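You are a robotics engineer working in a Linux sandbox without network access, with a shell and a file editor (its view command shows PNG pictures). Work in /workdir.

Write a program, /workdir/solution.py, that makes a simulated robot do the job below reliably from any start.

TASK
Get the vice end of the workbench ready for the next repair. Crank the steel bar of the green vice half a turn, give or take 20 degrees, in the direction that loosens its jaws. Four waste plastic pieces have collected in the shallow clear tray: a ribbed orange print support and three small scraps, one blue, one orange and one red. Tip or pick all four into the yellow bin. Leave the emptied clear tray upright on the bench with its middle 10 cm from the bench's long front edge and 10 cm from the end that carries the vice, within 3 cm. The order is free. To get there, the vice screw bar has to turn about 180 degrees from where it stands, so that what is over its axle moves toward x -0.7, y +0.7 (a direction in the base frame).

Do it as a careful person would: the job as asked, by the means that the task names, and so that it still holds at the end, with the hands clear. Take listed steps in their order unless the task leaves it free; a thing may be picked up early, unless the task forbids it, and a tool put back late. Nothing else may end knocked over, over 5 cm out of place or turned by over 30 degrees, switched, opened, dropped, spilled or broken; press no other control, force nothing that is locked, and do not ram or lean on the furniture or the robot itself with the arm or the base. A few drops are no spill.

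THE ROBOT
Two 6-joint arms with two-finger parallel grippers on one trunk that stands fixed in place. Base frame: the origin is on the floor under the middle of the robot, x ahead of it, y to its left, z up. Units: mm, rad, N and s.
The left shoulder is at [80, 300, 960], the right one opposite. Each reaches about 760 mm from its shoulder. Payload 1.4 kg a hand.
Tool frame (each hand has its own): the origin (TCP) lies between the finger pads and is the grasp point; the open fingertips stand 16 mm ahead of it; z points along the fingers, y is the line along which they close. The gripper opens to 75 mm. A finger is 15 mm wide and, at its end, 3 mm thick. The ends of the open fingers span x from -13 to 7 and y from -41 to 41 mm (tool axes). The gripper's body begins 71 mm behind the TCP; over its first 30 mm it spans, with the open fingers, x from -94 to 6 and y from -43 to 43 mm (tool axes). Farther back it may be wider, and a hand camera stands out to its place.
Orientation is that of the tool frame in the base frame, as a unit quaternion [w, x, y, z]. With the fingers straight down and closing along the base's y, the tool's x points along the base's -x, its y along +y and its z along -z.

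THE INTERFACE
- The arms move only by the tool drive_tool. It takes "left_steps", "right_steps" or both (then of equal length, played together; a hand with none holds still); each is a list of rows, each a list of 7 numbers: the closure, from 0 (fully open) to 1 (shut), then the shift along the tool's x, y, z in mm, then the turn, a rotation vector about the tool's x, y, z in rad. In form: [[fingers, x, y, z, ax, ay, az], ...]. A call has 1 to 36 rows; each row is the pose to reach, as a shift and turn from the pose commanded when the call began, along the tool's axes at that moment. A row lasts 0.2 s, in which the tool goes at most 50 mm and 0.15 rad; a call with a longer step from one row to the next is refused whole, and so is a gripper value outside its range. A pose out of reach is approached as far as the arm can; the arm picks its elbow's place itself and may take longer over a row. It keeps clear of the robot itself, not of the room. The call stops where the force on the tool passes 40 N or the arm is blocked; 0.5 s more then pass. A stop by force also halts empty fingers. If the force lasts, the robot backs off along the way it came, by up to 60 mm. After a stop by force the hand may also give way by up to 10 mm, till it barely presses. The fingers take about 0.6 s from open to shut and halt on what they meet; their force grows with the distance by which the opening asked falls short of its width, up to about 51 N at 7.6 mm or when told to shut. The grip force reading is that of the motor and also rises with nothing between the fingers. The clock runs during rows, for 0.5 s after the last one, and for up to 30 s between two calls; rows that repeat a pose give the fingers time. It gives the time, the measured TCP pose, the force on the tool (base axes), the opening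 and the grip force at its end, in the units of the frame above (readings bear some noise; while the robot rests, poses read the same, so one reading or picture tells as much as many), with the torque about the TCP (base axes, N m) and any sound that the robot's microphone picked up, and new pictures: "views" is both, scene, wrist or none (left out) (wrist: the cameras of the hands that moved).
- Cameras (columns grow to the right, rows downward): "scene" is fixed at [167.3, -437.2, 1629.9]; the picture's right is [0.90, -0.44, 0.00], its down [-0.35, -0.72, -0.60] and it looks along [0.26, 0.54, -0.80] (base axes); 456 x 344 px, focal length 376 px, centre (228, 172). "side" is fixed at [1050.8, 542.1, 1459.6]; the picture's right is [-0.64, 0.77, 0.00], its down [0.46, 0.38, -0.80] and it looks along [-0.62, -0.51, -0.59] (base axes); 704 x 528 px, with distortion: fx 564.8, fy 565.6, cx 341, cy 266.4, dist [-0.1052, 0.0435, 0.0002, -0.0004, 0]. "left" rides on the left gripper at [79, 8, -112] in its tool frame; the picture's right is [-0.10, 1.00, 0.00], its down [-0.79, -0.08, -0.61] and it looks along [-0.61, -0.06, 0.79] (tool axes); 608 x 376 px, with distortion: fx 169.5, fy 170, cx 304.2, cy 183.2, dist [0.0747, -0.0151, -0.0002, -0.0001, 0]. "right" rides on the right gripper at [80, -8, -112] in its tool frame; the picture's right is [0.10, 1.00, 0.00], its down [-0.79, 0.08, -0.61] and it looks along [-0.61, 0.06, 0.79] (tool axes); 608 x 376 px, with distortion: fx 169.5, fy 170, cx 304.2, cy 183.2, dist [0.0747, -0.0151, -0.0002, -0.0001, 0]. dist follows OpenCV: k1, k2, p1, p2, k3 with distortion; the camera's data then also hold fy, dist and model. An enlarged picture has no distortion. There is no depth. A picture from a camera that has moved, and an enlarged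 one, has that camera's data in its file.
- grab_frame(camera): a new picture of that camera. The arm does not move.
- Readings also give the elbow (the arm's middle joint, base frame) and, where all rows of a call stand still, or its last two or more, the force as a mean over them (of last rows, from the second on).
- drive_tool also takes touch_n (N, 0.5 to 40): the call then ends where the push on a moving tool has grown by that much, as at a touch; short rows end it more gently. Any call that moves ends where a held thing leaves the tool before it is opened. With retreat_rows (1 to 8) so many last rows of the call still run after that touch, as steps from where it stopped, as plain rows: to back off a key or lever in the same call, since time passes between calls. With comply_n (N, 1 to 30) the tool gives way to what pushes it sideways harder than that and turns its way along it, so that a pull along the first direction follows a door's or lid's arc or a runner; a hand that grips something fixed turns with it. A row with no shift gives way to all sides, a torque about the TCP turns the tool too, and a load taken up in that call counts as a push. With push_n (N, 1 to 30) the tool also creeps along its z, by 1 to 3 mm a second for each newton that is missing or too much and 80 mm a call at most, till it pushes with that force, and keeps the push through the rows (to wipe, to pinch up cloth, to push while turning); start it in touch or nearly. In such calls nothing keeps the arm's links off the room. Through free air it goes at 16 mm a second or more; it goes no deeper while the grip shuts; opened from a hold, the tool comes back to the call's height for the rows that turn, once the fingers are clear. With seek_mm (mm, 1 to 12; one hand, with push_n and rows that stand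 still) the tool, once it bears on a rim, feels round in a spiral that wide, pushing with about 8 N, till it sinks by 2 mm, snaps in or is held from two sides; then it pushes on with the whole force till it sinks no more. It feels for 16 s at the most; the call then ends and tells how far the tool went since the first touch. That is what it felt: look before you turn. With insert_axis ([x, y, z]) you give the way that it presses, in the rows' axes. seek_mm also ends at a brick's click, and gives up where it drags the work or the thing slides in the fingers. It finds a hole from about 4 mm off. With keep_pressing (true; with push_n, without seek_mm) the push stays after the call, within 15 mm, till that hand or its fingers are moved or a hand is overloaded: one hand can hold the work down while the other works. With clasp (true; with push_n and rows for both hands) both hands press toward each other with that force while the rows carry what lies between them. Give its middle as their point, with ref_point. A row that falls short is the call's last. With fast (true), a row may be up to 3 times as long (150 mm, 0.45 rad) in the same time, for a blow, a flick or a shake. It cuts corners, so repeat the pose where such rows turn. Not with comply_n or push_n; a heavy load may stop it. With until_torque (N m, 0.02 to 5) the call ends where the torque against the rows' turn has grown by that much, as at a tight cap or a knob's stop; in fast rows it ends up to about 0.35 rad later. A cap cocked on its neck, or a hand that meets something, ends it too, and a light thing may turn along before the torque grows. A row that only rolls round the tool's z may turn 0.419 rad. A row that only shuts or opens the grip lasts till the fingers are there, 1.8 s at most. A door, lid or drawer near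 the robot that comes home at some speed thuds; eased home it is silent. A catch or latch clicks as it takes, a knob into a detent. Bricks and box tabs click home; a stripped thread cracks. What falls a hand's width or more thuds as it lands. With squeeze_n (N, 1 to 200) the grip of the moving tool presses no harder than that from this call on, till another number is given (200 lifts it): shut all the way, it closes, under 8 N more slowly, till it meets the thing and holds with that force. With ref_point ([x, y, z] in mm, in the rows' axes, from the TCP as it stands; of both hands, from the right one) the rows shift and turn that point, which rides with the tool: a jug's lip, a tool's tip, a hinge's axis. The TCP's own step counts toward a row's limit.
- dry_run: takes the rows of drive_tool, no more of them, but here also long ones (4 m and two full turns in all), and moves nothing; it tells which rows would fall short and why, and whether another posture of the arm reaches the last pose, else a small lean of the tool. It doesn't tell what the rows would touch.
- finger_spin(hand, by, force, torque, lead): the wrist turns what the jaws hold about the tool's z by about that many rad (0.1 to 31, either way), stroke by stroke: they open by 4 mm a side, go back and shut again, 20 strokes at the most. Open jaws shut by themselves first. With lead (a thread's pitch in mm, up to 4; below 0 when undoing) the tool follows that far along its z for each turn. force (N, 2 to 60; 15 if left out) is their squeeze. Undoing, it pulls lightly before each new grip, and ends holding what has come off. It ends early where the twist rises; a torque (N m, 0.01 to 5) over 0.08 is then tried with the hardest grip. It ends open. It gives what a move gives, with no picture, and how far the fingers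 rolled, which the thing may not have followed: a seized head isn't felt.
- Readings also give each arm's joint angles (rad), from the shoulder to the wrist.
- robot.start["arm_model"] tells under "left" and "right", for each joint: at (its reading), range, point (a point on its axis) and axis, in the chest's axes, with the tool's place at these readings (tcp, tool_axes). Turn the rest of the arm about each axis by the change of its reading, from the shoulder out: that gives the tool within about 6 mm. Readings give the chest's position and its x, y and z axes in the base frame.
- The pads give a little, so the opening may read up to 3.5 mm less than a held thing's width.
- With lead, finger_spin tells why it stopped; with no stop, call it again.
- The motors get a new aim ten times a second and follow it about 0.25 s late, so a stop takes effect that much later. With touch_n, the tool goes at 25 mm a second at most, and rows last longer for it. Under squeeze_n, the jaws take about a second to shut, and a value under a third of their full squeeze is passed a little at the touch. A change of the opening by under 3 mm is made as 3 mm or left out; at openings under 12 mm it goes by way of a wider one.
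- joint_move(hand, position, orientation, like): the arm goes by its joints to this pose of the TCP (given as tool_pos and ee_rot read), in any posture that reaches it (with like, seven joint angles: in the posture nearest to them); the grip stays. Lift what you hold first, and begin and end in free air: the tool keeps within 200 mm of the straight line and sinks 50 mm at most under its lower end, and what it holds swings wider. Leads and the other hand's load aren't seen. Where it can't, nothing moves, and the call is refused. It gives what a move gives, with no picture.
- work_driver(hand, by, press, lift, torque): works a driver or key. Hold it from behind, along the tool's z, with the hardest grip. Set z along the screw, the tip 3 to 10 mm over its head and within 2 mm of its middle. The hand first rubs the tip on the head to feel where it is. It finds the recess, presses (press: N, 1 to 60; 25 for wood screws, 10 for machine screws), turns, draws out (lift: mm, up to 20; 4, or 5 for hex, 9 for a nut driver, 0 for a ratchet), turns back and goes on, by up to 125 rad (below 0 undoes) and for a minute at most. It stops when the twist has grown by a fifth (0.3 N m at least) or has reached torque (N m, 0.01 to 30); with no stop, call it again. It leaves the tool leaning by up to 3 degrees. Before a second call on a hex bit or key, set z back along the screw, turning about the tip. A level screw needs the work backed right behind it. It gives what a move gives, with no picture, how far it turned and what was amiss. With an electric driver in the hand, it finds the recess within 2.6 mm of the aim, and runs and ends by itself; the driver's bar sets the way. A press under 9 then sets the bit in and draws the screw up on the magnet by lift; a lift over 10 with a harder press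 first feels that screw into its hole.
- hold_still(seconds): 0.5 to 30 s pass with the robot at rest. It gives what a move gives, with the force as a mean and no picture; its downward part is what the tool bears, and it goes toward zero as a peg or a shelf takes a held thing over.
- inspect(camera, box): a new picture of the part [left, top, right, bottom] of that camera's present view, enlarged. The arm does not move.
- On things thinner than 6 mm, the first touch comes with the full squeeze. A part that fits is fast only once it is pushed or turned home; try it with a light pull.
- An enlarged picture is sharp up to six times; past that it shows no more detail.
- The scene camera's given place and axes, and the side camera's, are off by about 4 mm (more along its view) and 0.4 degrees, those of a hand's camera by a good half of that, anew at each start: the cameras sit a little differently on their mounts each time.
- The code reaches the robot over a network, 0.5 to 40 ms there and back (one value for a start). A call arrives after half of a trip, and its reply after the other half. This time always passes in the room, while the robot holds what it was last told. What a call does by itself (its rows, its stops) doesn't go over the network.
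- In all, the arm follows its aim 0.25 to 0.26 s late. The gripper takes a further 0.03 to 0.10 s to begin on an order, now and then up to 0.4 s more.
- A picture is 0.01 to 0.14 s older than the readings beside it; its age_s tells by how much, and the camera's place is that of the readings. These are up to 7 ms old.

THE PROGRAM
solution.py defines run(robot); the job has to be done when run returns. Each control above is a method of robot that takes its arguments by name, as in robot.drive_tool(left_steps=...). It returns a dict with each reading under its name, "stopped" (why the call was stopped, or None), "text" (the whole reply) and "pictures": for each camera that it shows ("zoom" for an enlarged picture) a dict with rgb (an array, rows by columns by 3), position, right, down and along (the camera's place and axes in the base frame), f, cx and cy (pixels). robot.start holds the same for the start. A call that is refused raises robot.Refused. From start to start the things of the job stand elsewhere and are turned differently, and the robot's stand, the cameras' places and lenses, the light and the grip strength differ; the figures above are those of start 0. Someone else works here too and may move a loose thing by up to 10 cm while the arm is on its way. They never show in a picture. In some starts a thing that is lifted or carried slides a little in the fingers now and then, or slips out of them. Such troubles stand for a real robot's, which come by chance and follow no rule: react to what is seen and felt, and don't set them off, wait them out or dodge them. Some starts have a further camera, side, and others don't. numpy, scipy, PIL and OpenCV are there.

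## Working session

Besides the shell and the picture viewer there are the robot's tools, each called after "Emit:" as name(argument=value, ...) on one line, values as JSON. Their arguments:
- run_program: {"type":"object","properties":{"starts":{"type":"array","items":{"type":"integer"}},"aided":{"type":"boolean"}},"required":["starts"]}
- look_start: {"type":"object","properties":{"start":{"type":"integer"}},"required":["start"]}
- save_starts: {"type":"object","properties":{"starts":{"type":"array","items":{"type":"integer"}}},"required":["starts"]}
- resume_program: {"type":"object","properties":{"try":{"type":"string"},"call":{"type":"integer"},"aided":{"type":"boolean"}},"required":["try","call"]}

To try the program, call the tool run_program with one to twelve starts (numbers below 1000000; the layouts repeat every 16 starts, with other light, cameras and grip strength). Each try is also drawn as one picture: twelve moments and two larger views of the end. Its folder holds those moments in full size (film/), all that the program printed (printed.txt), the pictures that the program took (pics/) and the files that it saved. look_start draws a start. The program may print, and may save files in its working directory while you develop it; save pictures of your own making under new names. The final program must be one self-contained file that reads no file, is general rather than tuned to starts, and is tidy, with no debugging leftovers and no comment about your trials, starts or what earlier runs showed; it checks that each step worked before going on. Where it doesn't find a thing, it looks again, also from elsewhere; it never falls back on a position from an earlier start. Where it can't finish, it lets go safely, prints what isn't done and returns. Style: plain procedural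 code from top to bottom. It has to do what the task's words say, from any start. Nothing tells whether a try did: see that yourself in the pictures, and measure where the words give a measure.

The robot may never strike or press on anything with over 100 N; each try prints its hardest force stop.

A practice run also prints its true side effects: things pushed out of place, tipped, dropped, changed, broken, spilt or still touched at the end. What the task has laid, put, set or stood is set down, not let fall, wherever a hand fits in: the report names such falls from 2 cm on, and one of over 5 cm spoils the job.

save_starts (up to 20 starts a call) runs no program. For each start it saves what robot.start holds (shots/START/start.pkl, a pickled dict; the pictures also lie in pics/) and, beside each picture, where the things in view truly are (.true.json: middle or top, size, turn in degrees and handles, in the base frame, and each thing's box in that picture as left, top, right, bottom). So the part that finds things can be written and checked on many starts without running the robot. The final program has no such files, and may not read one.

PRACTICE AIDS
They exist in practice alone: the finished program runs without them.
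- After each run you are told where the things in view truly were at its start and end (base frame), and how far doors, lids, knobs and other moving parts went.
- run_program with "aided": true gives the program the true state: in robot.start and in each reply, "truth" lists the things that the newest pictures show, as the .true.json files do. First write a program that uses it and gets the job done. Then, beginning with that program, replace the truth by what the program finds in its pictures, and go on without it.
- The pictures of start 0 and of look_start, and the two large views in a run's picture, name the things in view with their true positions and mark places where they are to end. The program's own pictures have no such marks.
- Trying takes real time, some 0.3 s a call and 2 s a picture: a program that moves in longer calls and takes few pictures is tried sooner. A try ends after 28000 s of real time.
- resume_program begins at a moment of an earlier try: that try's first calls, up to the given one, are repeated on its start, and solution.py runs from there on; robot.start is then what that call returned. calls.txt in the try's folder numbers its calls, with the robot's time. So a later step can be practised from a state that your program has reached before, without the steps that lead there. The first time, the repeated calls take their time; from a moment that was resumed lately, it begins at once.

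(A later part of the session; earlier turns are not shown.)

View /workdir/dev/t.png

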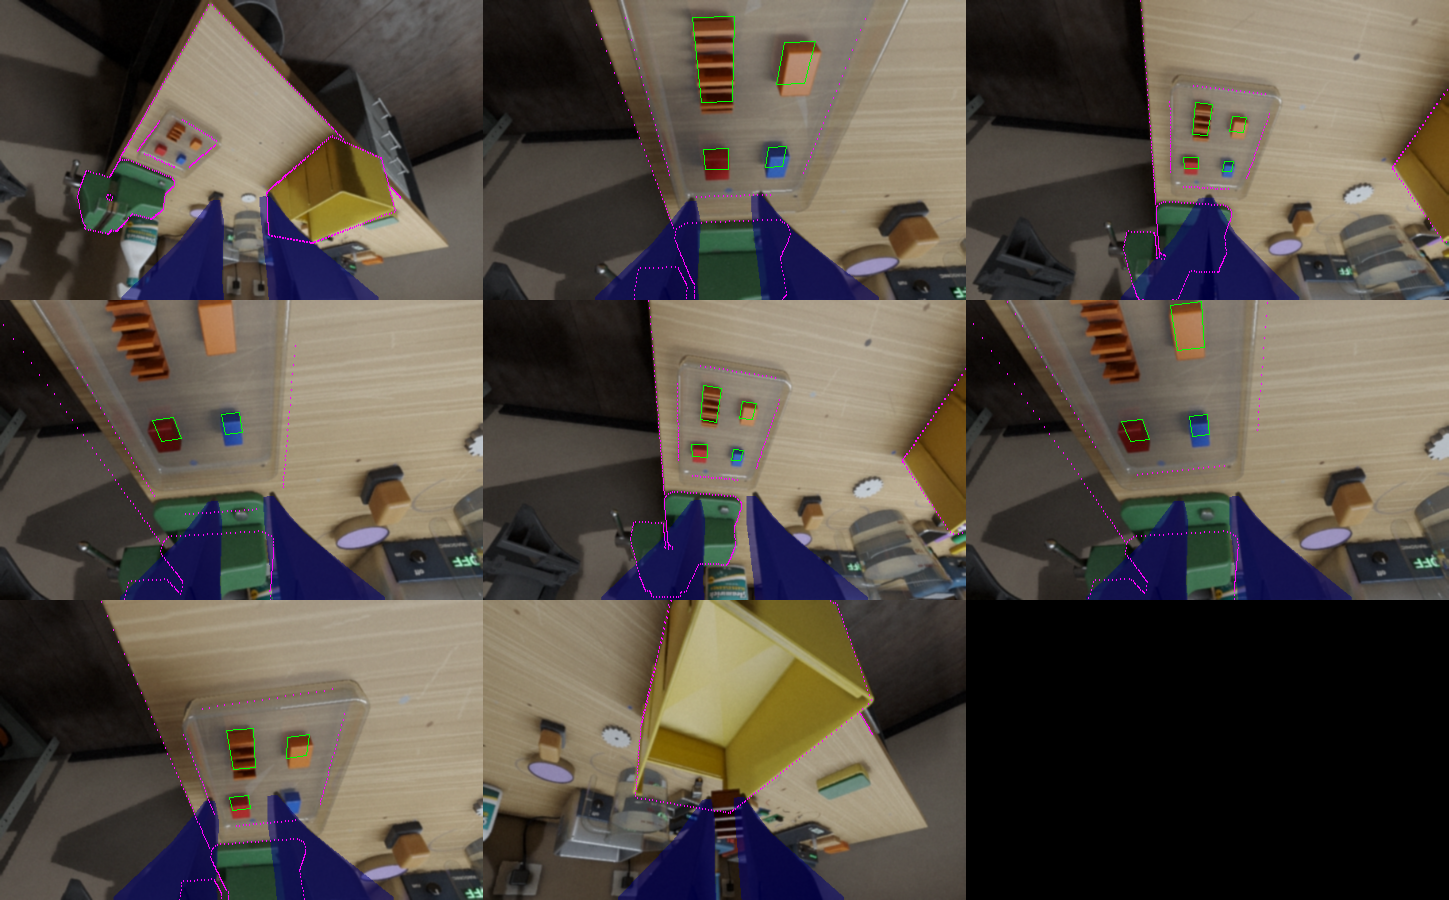

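```bash
cd /workdir && wc -l dev/main.py && sed -n 1,520p dev/main.py
```

```text
998 dev/main.py
"""Empty the clear tray into the yellow bin, park the tray and crank the vice open by half a turn.

Every position comes from the cameras: outlines of simple solid models are fitted to the pictures. The same fit
tells how far each hand truly lies from its reading, and all moves are corrected by that.
A pose of a thing is [x, y, z, yaw] in the base frame; lengths are in mm.
"""
import cv2
import numpy as np
from scipy.ndimage import map_coordinates
from scipy.spatial import ConvexHull
from scipy.spatial.transform import Rotation

UP = np.array([0.0, 0.0, 1.0])
WASTE = ('orange', 'orange', 'blue', 'red')
TRAY_GOAL = np.array([100.0, -100.0, 0.0])      # bench frame: x along the front edge, -y along the vice end
FLOOR_THICKNESS = 4.0                           # of the tray and of the bin
BENCH_HEIGHT = 850.0
HOVER = 45.0
HUB = np.array([-65.0, 0.0, 46.0])              # vice frame: the screw points along x, into the bench
CRANK_RADIUS = 60.0
CARRY_HEIGHT = 178.0                            # over the bench, clear of bin and vice
FULL_OPENING = 75.0
PINCH = np.array([-3.0, 0.0, 10.0])             # tool frame: where the fingertips hold a low thing
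WRIST_BOX = [114, 0, 494, 235]                  # the part of a wrist picture that the hand leaves free
REST = {'left': np.array([270.0, 300.0, 1040.0]), 'right': np.array([300.0, -340.0, 1000.0])}
SEARCH = ((0.45, 0), (0, 40), (0.45, 50), (0.45, -45), (0, -40), (-0.3, 0))   # share of the way to the bin, turn
LANDMARKS = {'bench': (0, 0), 'vice': (0, 0), 'bin': (3, 0.02)}     # how far each may have moved and turned
LOOKOUTS = (([260, 190, 1110], 0, 28), ([320, 80, 1110], -15, 34), ([300, 320, 1110], 5, 32), ([230, 200, 1170], -10, 40))


class Trouble(Exception):
    """A step could not be carried out."""


# ---------------------------------------------------------------- geometry

def unit(vector):
    return vector / np.linalg.norm(vector, axis=-1, keepdims=True)


def spin(rotvec):
    return cv2.Rodrigues(np.asarray(rotvec, float))[0]


def turn_between(first, second):
    return Rotation.from_matrix(second @ first.T).as_rotvec()


def aim(yaw, pitch, roll=0.0):
    """Tool axes for fingers that lean from straight down toward the heading yaw by pitch (all in degrees)."""
    yaw, pitch, roll = np.radians([yaw, pitch, roll])
    return spin(UP * yaw) @ spin([0, np.pi - pitch, 0]) @ spin(UP * roll)


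def to_base(pose, points):
    return np.asarray(points, float) @ spin(UP * pose[3]).T + pose[:3]


def to_local(pose, points):
    return (np.asarray(points, float) - pose[:3]) @ spin(UP * pose[3])


def grid(span, pitch):
    steps = pitch * np.arange(-(span // pitch), span // pitch + 1)
    return np.array([(x, y, 0) for x in steps for y in steps], float)


# ---------------------------------------------------------------- solid models

def block(x0, x1, y0, y1, z0, z1, cut=0.0):
    ring = [(x0 + cut, y0), (x1 - cut, y0), (x1, y0 + cut), (x1, y1 - cut),
            (x1 - cut, y1), (x0 + cut, y1), (x0, y1 - cut), (x0, y0 + cut)]
    return np.array([(x, y, z) for x, y in ring for z in (z0, z1)], float)


def slab(profile, half_width):
    return np.array([(x, y, z) for x, z in profile for y in (-half_width, half_width)], float)


def solid(parts, spacing=5.0):
    """A union of convex parts: the planes of each, and points along all edges with the two faces that meet there."""
    planes, points, along, faces = [], [], [], []
    for corners in parts:
        hull = ConvexHull(corners)
        planes.append(np.unique(hull.equations.round(5), axis=0))
        for i, neighbours in enumerate(hull.neighbors):
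            for k, j in enumerate(neighbours):
                if i < j and hull.equations[i, :3] @ hull.equations[j, :3] < 0.999:
                    a, b = corners[np.delete(hull.simplices[i], k)]
                    count = max(1, round(np.linalg.norm(b - a) / spacing))
                    points += [a + (b - a) * (n + 0.5) / count for n in range(count)]
                    along += [b - a] * count
                    faces += [hull.equations[[i, j]]] * count
    return {'planes': planes, 'points': np.array(points), 'along': np.array(along), 'faces': np.array(faces)}


def hand_parts(opening):
    parts = [block(-96, 8, -45, 45, -104, -68), block(-78, -10, -34, 34, -200, -100, 18)]
    sections = ((17, -11, 5, 3), (-25, -24, 8, 14), (-68, -70, 8, 36))
    for side in (-1, 1):
        for pair in (sections[:2], sections[1:]):
            parts.append(np.array([(x, side * (opening / 2 + y), z) for z, x0, x1, thick in pair
                                   for x in (x0, x1) for y in (0, thick)], float))
    return parts


def hand_solid(opening):
    camera_parts = [block(64, 98, -24, 24, -134, -98), block(-12, 66, -14, 14, -126, -106)]
    return solid(hand_parts(opening) + camera_parts, 9.0)


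SOLIDS = {
    'bench': solid([block(0, 1400, -580, 0, -0.2, 0)]),
    'vice': solid([block(1, 129, -84.5, 84.5, 0, 13, 13), block(20, 122, -39, 39, 5, 68.5), block(-17.5, 34, -71, 71, 97, 124),
                   slab([(20, 50), (65.5, 68.5), (44, 124), (20, 124)], 39),
                   slab([(-48.5, 30), (-1.5, 30), (-1.5, 125.5), (-24.5, 125.5), (-48.5, 64)], 35.7)]),
    'bin': solid([block(-71, 71, -114, 114, 0, 4), block(-71, 71, -114, -110, 0, 70), block(-72, 72, 110, 114, 0, 125),
                  block(-72, -68, -115, 114, 0, 125), block(68, 72, -115, 114, 0, 125)]),
    'tray': solid([block(-75, 75, -55, 55, 0, 24)]),
}
BIN_WALLS = solid([block(-75, 75, -117, -108, 0, 75), block(-75, 75, 102, 117, 0, 127),
                   block(-75, -67, -118, 117, 0, 127), block(67, 75, -118, 117, 0, 127)])
AROUND_TRAY = solid([block(-120, 120, -100, -52, -40, 24), block(-120, 120, 52, 100, -40, 24),
                     block(-120, -72, -100, 100, -40, 24), block(72, 120, -100, 100, -40, 24)])


def distance_to(form, points):
    return np.min([(points @ planes[:, :3].T + planes[:, 3]).max(-1) for planes in form['planes']], axis=0)


def first_hit(form, eye, rays):
    nearest = np.full(len(rays), np.inf)
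    for planes in form['planes']:
        rate = rays @ planes[:, :3].T + 1e-12
        when = -(planes[:, :3] @ eye + planes[:, 3]) / rate
        enter = np.where(rate < 0, when, 0.0).max(1)
        leave = np.where(rate > 0, when, np.inf).min(1)
        nearest = np.where(enter < leave, np.minimum(nearest, enter), nearest)
    return nearest


def tray_outline(eye):
    """The clear tray shows as the part of its floor seen through its opening: near sides at the rim, far ones low."""
    points, outward = [], []
    for normal in np.array([[1, 0, 0], [-1, 0, 0], [0, 1, 0], [0, -1, 0]], float):
        half, length = (75, 55) if normal[0] else (55, 75)
        middle = normal * (half + 2) + UP * 24 if eye @ normal > half else normal * half + UP * 2
        for offset in np.arange(-0.65 * length, 0.65 * length, 4.0):
            points.append(middle + offset * np.cross(UP, normal))
            outward.append(normal)
    return np.array(points), np.array(outward)


def outline(name, eye):
    """Points of a thing's outline as seen from eye, and the outward direction at each (in the thing's frame)."""
    if name == 'tray':
        return tray_outline(eye)
    form = SOLIDS[name]
    facing = form['faces'] @ np.append(eye, 1.0) > 0
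    rim = facing[:, 0] != facing[:, 1]
    points = form['points'][rim]
    outward = unit(np.cross(form['along'][rim], points - eye))
    outward *= np.sign((outward * form['faces'][rim, :, :3].sum(1)).sum(1))[:, None]
    keep = np.isinf(first_hit(form, eye, points + outward - eye))
    if name == 'bench':
        keep &= (points[:, 0] < 650) & (points[:, 1] > -560)
    return points[keep], outward[keep]


# ---------------------------------------------------------------- pictures

def ramp(value, low, high):
    return np.clip((value - low) / (high - low), 0.0, 1.0)


def colour_maps(rgb, valid):
    """How much each pixel looks like each thing, judged against the colour of the bench top."""
    red, green, blue = rgb.transpose(2, 0, 1)
    grey = (red + green + blue) / 3 + 12
    warm, sunny = (red - green) / grey, (green - blue) / grey
    wood = valid & (grey > 70) & (warm > 0.03) & (warm < 0.3) & (sunny > 0.08) & (sunny < np.minimum(0.42, 0.17 + 1.6 * warm))
    wood_grey, wood_warm, wood_sunny = 150.0, 0.14, 0.23
    if wood.sum() > 1000:
        wood &= grey >= np.median(grey[wood])
        wood_grey, wood_warm, wood_sunny = (np.median(image[wood]) for image in (grey, warm, sunny))
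    warm, sunny = warm - wood_warm, sunny - wood_sunny
    glossy = ramp((red - green) / wood_grey - wood_warm, 0.06, 0.18)
    maps = {'bench': (2 * grey + 4 * (green - blue)) / wood_grey * (1 - 0.5 * ramp(warm + sunny, 0.14, 0.3)),
            'bin': np.minimum(ramp(sunny - 0.7 * warm, 0.07, 0.2), ramp(warm, -0.24, -0.16)),
            'vice': np.minimum(ramp(-warm, 0.2, 0.34), ramp(sunny, -0.26, -0.16)),
            'tray': np.where((abs(sunny + warm) < 0.35) & (grey > 47), -7 * (sunny + warm), np.nan),
            'warm': np.maximum(ramp(warm, 0.22, 0.42), glossy) * ramp(warm - 0.5 * sunny, 0.05, 0.2),
            'blue': np.maximum(ramp(-sunny - warm, 0.6, 1.0), ramp((blue - red) / wood_grey, 0.15, 0.35)),
            'vivid': np.hypot(warm, sunny)}
    return {name: np.where(valid, image, np.nan).astype(np.float32) for name, image in maps.items()}


def make_view(picture, hand=None):
    """A picture with its camera. hand is (position, axes, opening) as read, for a camera that rides on a hand."""
    rgb = np.ascontiguousarray(picture['rgb'], np.uint8)
    lens = np.array([[picture['f'], 0, picture['cx'] - 0.5], [0, picture.get('fy', picture['f']), picture['cy'] - 0.5], [0, 0, 1]])
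    hidden = np.zeros(rgb.shape[:2], np.uint8)
    if picture.get('dist') is not None:
        hidden = 1 - cv2.undistort(1 - hidden, lens, np.array(picture['dist'], float))
        rgb = cv2.undistort(rgb, lens, np.array(picture['dist'], float))
    eye = np.array(picture['position'], float)
    view = {'rgb': cv2.GaussianBlur(rgb.astype(np.float32), (0, 0), 0.7), 'lens': lens, 'eye': eye, 'pivot': eye,
            'axes': np.array([picture['right'], picture['down'], picture['along']], float),
            'error': np.zeros(6), 'spread': np.repeat([3.0, 0.005], 3)}
    if hand is not None:
        position, axes, opening = hand
        for corners in hand_parts(opening):
            pixels = np.clip(project(view, position + corners @ axes.T), -9000, 9000).astype(np.int32)
            cv2.fillConvexPoly(hidden, cv2.convexHull(pixels), 1)
        hidden = cv2.dilate(hidden, np.ones((7, 7), np.uint8))
        view.update(pivot=position, spread=np.repeat([6.0, 0.05], 3))
    view.update(colour_maps(view['rgb'], hidden == 0))
    return view


def camera(view, error=None):
    """The camera's true place and axes, given its error: a shift and a turn about the pivot."""
    error = view['error'] if error is None else error
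    turn = spin(error[3:])
    return view['pivot'] + error[:3] + turn @ (view['eye'] - view['pivot']), view['axes'] @ turn.T


def project(view, points, error=None):
    eye, axes = camera(view, error)
    seen = (points - eye) @ axes.T @ view['lens'].T
    return seen[..., :2] / np.maximum(seen[..., 2:], 1e-3)


def on_level(view, pixels, height):
    eye, axes = camera(view)
    rays = np.insert(np.asarray(pixels, float), 2, 1.0, axis=-1) @ np.linalg.inv(view['lens']).T @ axes
    return eye + rays * (height - eye[2]) / np.minimum(rays[..., 2:], -1e-3)


def sample(image, pixels):
    return map_coordinates(image, [pixels[..., 1], pixels[..., 0]], order=1, cval=np.nan)


def blobs(view, name, least):
    """The outlines of the patches of one colour, largest first."""
    mask = cv2.morphologyEx((view[name] > 0.5).astype(np.uint8), cv2.MORPH_OPEN, np.ones((3, 3), np.uint8))
    mask = cv2.morphologyEx(mask, cv2.MORPH_CLOSE, np.ones((5, 5), np.uint8))
    contours = cv2.findContours(mask, cv2.RETR_EXTERNAL, cv2.CHAIN_APPROX_NONE)[0]
    return [c[:, 0] for c in sorted(contours, key=cv2.contourArea, reverse=True) if cv2.contourArea(c) > least]


# ---------------------------------------------------------------- fitting the models to pictures

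def seen_outline(view, name, poses):
    """The part of a thing's outline that lies before the camera and is not mixed up with the bin or the vice."""
    eye, axes = camera(view)
    points, outward = outline(name, to_local(poses[name], eye))
    keep = (to_base(poses[name], points) - eye) @ axes[2] > 30
    for other in {'bin', 'vice'} & set(poses) - {name}:
        start = to_local(poses[other], eye)
        for shift in (-4, 4):
            rays = to_local(poses[other], to_base(poses[name], points + shift * outward)) - start
            keep &= first_hit(SOLIDS[other], start, rays) > (9.0 if name == 'bench' else 1.0)
    return points[keep], outward[keep]


def edge_steps(view, name, inner, outer, error=None):
    step = sample(view[name], project(view, inner, error)) - sample(view[name], project(view, outer, error))
    return np.clip(step / 0.6, -0.5, 1.0)


def search(view, name, centre, shifts, yaws, gap):
    """The best score (1 for a full outline) and pose of a thing among the given shifts from centre and yaws."""
    best = (-1.0, None)
    for yaw in yaws:
        pose = np.append(centre, yaw)
        points, outward = (a[::2] for a in outline(name, to_local(pose, camera(view)[0])))
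        steps = edge_steps(view, name, *(to_base(pose, points + side * gap * outward) + shifts[:, None] for side in (-1, 1)))
        scores = np.nansum(steps, 1) / np.maximum(np.isfinite(steps).sum(1), 0.7 * len(points))
        if scores.max() > best[0]:
            best = (scores.max(), np.append(centre + shifts[scores.argmax()], yaw))
    return best


def align_view(view, poses, span):
    """Turn the camera in coarse steps till the outlines of the known things lie on the picture."""
    eye, axes = camera(view)
    bands = []
    for name in {'bench', 'bin', 'vice'} & set(poses):
        points, outward = (a[::3] for a in seen_outline(view, name, poses))
        gap = 0.02 * np.linalg.norm(to_base(poses[name], points) - eye, axis=1)[:, None] * outward
        bands.append((name, to_base(poses[name], points - gap), to_base(poses[name], points + gap)))
    steps = np.arange(-span, span + 0.01, 0.025)
    errors = [view['error'] + np.append(np.zeros(3), axes.T @ (a, b, c)) for a in steps for b in steps for c in steps[::2]]
    view['error'] = max(errors, key=lambda error: sum(np.nansum(edge_steps(view, *band, error)) for band in bands)
                        - 60 * np.linalg.norm(error - view['error']))


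def match_outline(view, name, poses, reach):
    """For points of a thing's outline, the nearest edge in the picture within reach, and how many were in sight."""
    points, outward = seen_outline(view, name, poses)
    pixels = project(view, to_base(poses[name], points))
    normals = project(view, to_base(poses[name], points + outward)) - pixels
    scale = np.linalg.norm(normals, axis=1, keepdims=True)
    normals /= scale
    offsets = np.arange(-18, 19) * np.maximum(reach * scale, 2.5) / 12
    profiles = sample(view[name], pixels[:, None] + offsets[..., None] * normals[:, None])
    kernel = np.array([0.5, 0.7, 0.9, 1, 1, 1, 0, -1, -1, -1, -0.9, -0.7, -0.5]) / 5.1
    steps = np.nan_to_num(np.lib.stride_tricks.sliding_window_view(profiles, 13, axis=1) @ kernel, nan=-1.0)
    best = (steps * (1 - 0.3 * np.linspace(-1, 1, 25) ** 2)).argmax(1)
    rows = np.arange(len(best))
    in_sight = np.isfinite(profiles[:, 9:-9]).all(1)
    good = in_sight & (steps[rows, best] > 0.25) & (best > 0) & (best < 24)
    found = pixels + offsets[rows, best + 6, None] * normals
    if name != 'tray':
        fine = np.arange(-2.5, 2.6, 0.25)
        line = found[:, None] + fine[:, None] * normals[:, None]
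        colours = np.stack([sample(channel, line) for channel in view['rgb'].transpose(2, 0, 1)], -1)
        change = np.nan_to_num(np.linalg.norm(colours[:, 4:] - colours[:, :-4], axis=2))
        found += fine[2:-2][change.argmax(1), None] * normals
    return points[good], found[good], (normals / np.maximum(scale, 1.0))[good], in_sight.sum()


def fit(views, poses, spreads, reaches, level_spread=0.0):
    """Refine the cameras' errors and the poses of the things in spreads (how far each may move and turn) together.

    Returns the poses and, for each thing, the share of its outline in the first view that lies on an edge.
    """
    names = list(spreads)
    start = np.concatenate([poses[n] for n in names] + [view['error'] for view in views])
    scales = np.concatenate([[s, s, 0, t] for s, t in spreads.values()] + [view['spread'] for view in views])
    level = np.zeros(len(start))
    level[2:4 * len(names):4] = level_spread
    basis = np.vstack([np.diag(scales), level])
    basis = basis[basis.any(1)]

    def unpack(x):
        values = start + x @ basis
        return dict(zip(names, values[:4 * len(names)].reshape(-1, 4))), values[4 * len(names):].reshape(-1, 6)

    def misfits(x):
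        placed, errors = unpack(x)
        return [((project(views[i], to_base(placed[name], points), errors[i]) - found) * normals).sum(1)
                for i, name, (points, found, normals, _) in matches]

    x = np.zeros(len(basis))
    for reach in reaches:
        matches = [(i, name, match_outline(view, name, poses, reach)) for i, view in enumerate(views) for name in names]
        for _ in range(4):
            misfit = np.concatenate(misfits(x))
            slopes = np.array([100 * (np.concatenate(misfits(x + 0.01 * e)) - misfit) for e in np.eye(len(x))])
            weighted = slopes * 0.1 / (1 + (misfit / max(1.0, reach / 4)) ** 2)
            x -= np.linalg.solve(weighted @ slopes.T + np.eye(len(x)), weighted @ misfit + x)
        placed, errors = unpack(x)
        poses = {**poses, **placed}
        for view, error in zip(views, errors):
            view['error'] = error
    return poses, {name: (abs(misfit) < 2.0).sum() / max(match[3], 40)
                   for (i, name, match), misfit in zip(matches, misfits(x)) if i == 0}


def find_anew(view, name, level):
    """The score and pose of the bin or the vice, wherever it is in the picture."""
    yaws = np.radians(range(0, 360, 10))
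    found = [search(view, name, on_level(view, blob.mean(0), level + 60) - 60 * UP, grid(80, 8), yaws, 7)
             for blob in blobs(view, name, 300)[:2]]
    return max(found, key=lambda result: result[0], default=(-1.0, None))


def find_bench(view, vice):
    """The vice stands on the bench's end: slide a corner along that end till the front edge fits too."""
    along = np.array([[x, y, 0] for x in range(-24, 25, 8) for y in range(150, 700, 8)]) @ spin(UP * vice[3]).T
    return search(view, 'bench', vice[:3], along, vice[3] + np.radians([-6, -3, 0, 3, 6]), 7)[1]


def find_tray(view, poses, centre, span):
    shifts = grid(span, 6)
    spots = to_local(poses['bench'], centre + shifts)
    shifts = shifts[(spots[:, 0] > 20) & (spots[:, 1] < -20)]
    return search(view, 'tray', centre, shifts, np.radians(range(0, 180, 6)), 6)


def place_of(poses, point):
    for name, half_size in (('tray', (75, 55)), ('bin', (70, 112))):
        if (abs(to_local(poses[name], point)[:2]) < half_size).all():
            return name
    along, across, _ = to_local(poses['bench'], point)
    return 'bench' if -5 < along < 560 and -480 < across < 5 else None


def find_pieces(view, poses):
    """The small, vividly orange, red or blue things in the tray, in the bin or on the bench, with their footprints."""
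    pieces = []
    bright = view['rgb'].max(2)
    for shade in ('warm', 'blue'):
        for blob in blobs(view, shade, 25):
            hull = cv2.convexHull(blob)[:, 0]
            place = place_of(poses, on_level(view, hull.mean(0), poses['bench'][2] + 10))
            floor = poses['bench'][2] + FLOOR_THICKNESS * (place != 'bench')
            shadows = [cv2.convexHull(on_level(view, hull, floor + height)[:, :2].astype(np.float32)) for height in (0, 12)]
            area, footprint = cv2.intersectConvexConvex(*shadows)
            whole = np.isfinite(sample(view[shade], hull + 3 * unit(hull - hull.mean(0)))).all()
            if place is None or area < 70 or not (whole or place == 'bin'):
                continue
            centre, size, angle = cv2.minAreaRect(footprint)
            inside = (cv2.fillConvexPoly(np.zeros(bright.shape, np.uint8), hull, 1) > 0) & (view[shade] > 0.5)
            core = inside & (view['vivid'] >= np.percentile(view['vivid'][inside], 70))
            red, green, blue = np.median(view['rgb'][core], axis=0)
            colour = 'blue' if shade == 'blue' else 'orange' if green - blue > 0.2 * (red - green) else 'red'
            around = np.median(np.nan_to_num(sample(bright, hull + 0.8 * (hull - hull.mean(0))), nan=255))
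            like_scrap = max(size) < 24 and np.percentile(bright[inside], 80) > 1.1 * around
            like_plastic = max(size) < 52 and min(size) < 27 and np.median(view['vivid'][inside]) > 0.52
            if min(size) > 6 and (like_scrap or like_plastic if place == 'bench' else max(size) < 70):
                pose = np.array([*centre, floor, np.radians(angle)])
                pieces.append({'colour': colour, 'pose': pose, 'size': np.array(size), 'place': place})
    return pieces


# ---------------------------------------------------------------- moving the arms

def read_pose(job, hand):
    w, x, y, z = job['reply'][hand + '_ee_rot']
    return np.array(job['reply'][hand + '_tool_pos'], float), Rotation.from_quat([x, y, z, w]).as_matrix()


def heading_to(job, hand, position):
    """The direction from the shoulder to a place, in degrees."""
    start = job['robot'].start
    x, y, _ = position - start['chest position'] - np.array(start['arm_model'][hand]['point'][0]) @ start['chest axes']
    return np.degrees(np.arctan2(y, x))


def hand_error(job, hand, position):
    """The shift and turn from a hand's reading to its true pose: as its camera showed last, turned along with the arm."""
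    heading, error = job['error'][hand]
    return (error.reshape(2, 3) @ spin(UP * np.radians(heading_to(job, hand, position) - heading)).T).ravel()


def hand_pose(job, hand):
    position, axes = read_pose(job, hand)
    error = hand_error(job, hand, position)
    return position + error[:3], spin(error[3:]) @ axes


def as_read(job, hand, position, axes):
    error = hand_error(job, hand, position)
    return position - error[:3], spin(-error[3:]) @ axes


def opening_of(job, hand):
    return job['reply'][hand + '_opening']


def reachable(job, hand, position, axes):
    """Whether the arm has a posture for this true pose with every joint a little inside its range."""
    start = job['robot'].start
    model, chest = start['arm_model'][hand], np.array(start['chest axes'], float)
    position, axes = as_read(job, hand, position, axes)
    position, axes = chest @ (position - start['chest position']), chest @ axes
    used = np.linalg.norm(model['axis'], axis=1) > 0.5
    hinges, points = unit(np.array(model['axis'])[used]), np.array(model['point'])[used]
    limits = (np.array(model['range']) - np.array(model['at'])[:, None])[used]
    angles = np.zeros(used.sum())
    for _ in range(30):
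        turn, shift, lines = np.eye(3), np.zeros(3), []
        for hinge, point, angle in zip(hinges, points, angles):
            lines.append((turn @ hinge, turn @ point + shift))
            turn = turn @ spin(hinge * angle)
            shift = lines[-1][1] - turn @ point
        tcp = turn @ model['tcp'] + shift
        miss = np.append((position - tcp) / 200, turn_between(turn @ np.transpose(model['tool_axes']), axes))
        if np.linalg.norm(miss) < 0.002:
            return (angles > limits[:, 0] + 0.05).all() and (angles < limits[:, 1] - 0.05).all()
        directions, origins = np.transpose(lines, (1, 0, 2))
        slopes = np.hstack([np.cross(directions, tcp - origins) / 200, directions])
        step = np.linalg.solve(slopes @ slopes.T + 1e-3 * np.eye(len(angles)), slopes @ miss)
        angles += step * min(1.0, 0.4 / abs(step).max())
    return False


def leaned(job, hand, position, axes):
    """The given tool axes, leaned away from the shoulder by as much as the wrist needs at that place."""
    hinge = spin(UP * np.radians(heading_to(job, hand, position))) @ [0, -1, 0]
    for angle in np.radians(range(0, 64, 4)):
        if reachable(job, hand, position, spin(hinge * angle) @ axes):
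            return spin(hinge * angle) @ axes
    raise Trouble(f'the {hand} arm cannot reach {np.round(position)}')


def play(job, hand, poses, pace=32.0, **options):
    """One call through the given true poses, in rows no longer than pace. Returns why it stopped early, or None."""
    origin, frame = read_pose(job, hand)
    way = [(origin, frame)] + [as_read(job, hand, *pose) for pose in poses]
    rows = []
    for (here, now), (there, then) in zip(way, way[1:]):
        turn = turn_between(now, then)
        count = int(np.clip(np.ceil(max(np.linalg.norm(there - here) / pace, np.linalg.norm(turn) / 0.11)), 1, 34))
        for share in np.arange(1, count + 1) / count:
            shift, axes = here + share * (there - here) - origin, spin(share * turn) @ now
            rows.append([job['closure'][hand], *(shift @ frame), *(turn_between(frame, axes) @ frame)])
    job['reply'] = job['robot'].drive_tool(**{hand + '_steps': np.array(rows + rows[-1:]).tolist()}, **options)
    return job['reply']['stopped']


def move(job, hand, position, axes, pace=32.0, within=12.0):
    """Go straight to a true pose, and once or twice more if the soft arm rests farther off than within."""
    for _ in range(3):
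        stopped = play(job, hand, [(position, axes)], pace)
        if stopped or np.linalg.norm(hand_pose(job, hand)[0] - position) < within:
            return stopped
    return None


def creep(job, hand, position, axes):
    """Go slowly to a pose and return how far short of it the hand rests: the soft arm trails where it meets something."""
    play(job, hand, [(position, axes)], pace=4.5)
    return np.linalg.norm(hand_pose(job, hand)[0] - position)


def shift_hand(job, hand, shift, **options):
```

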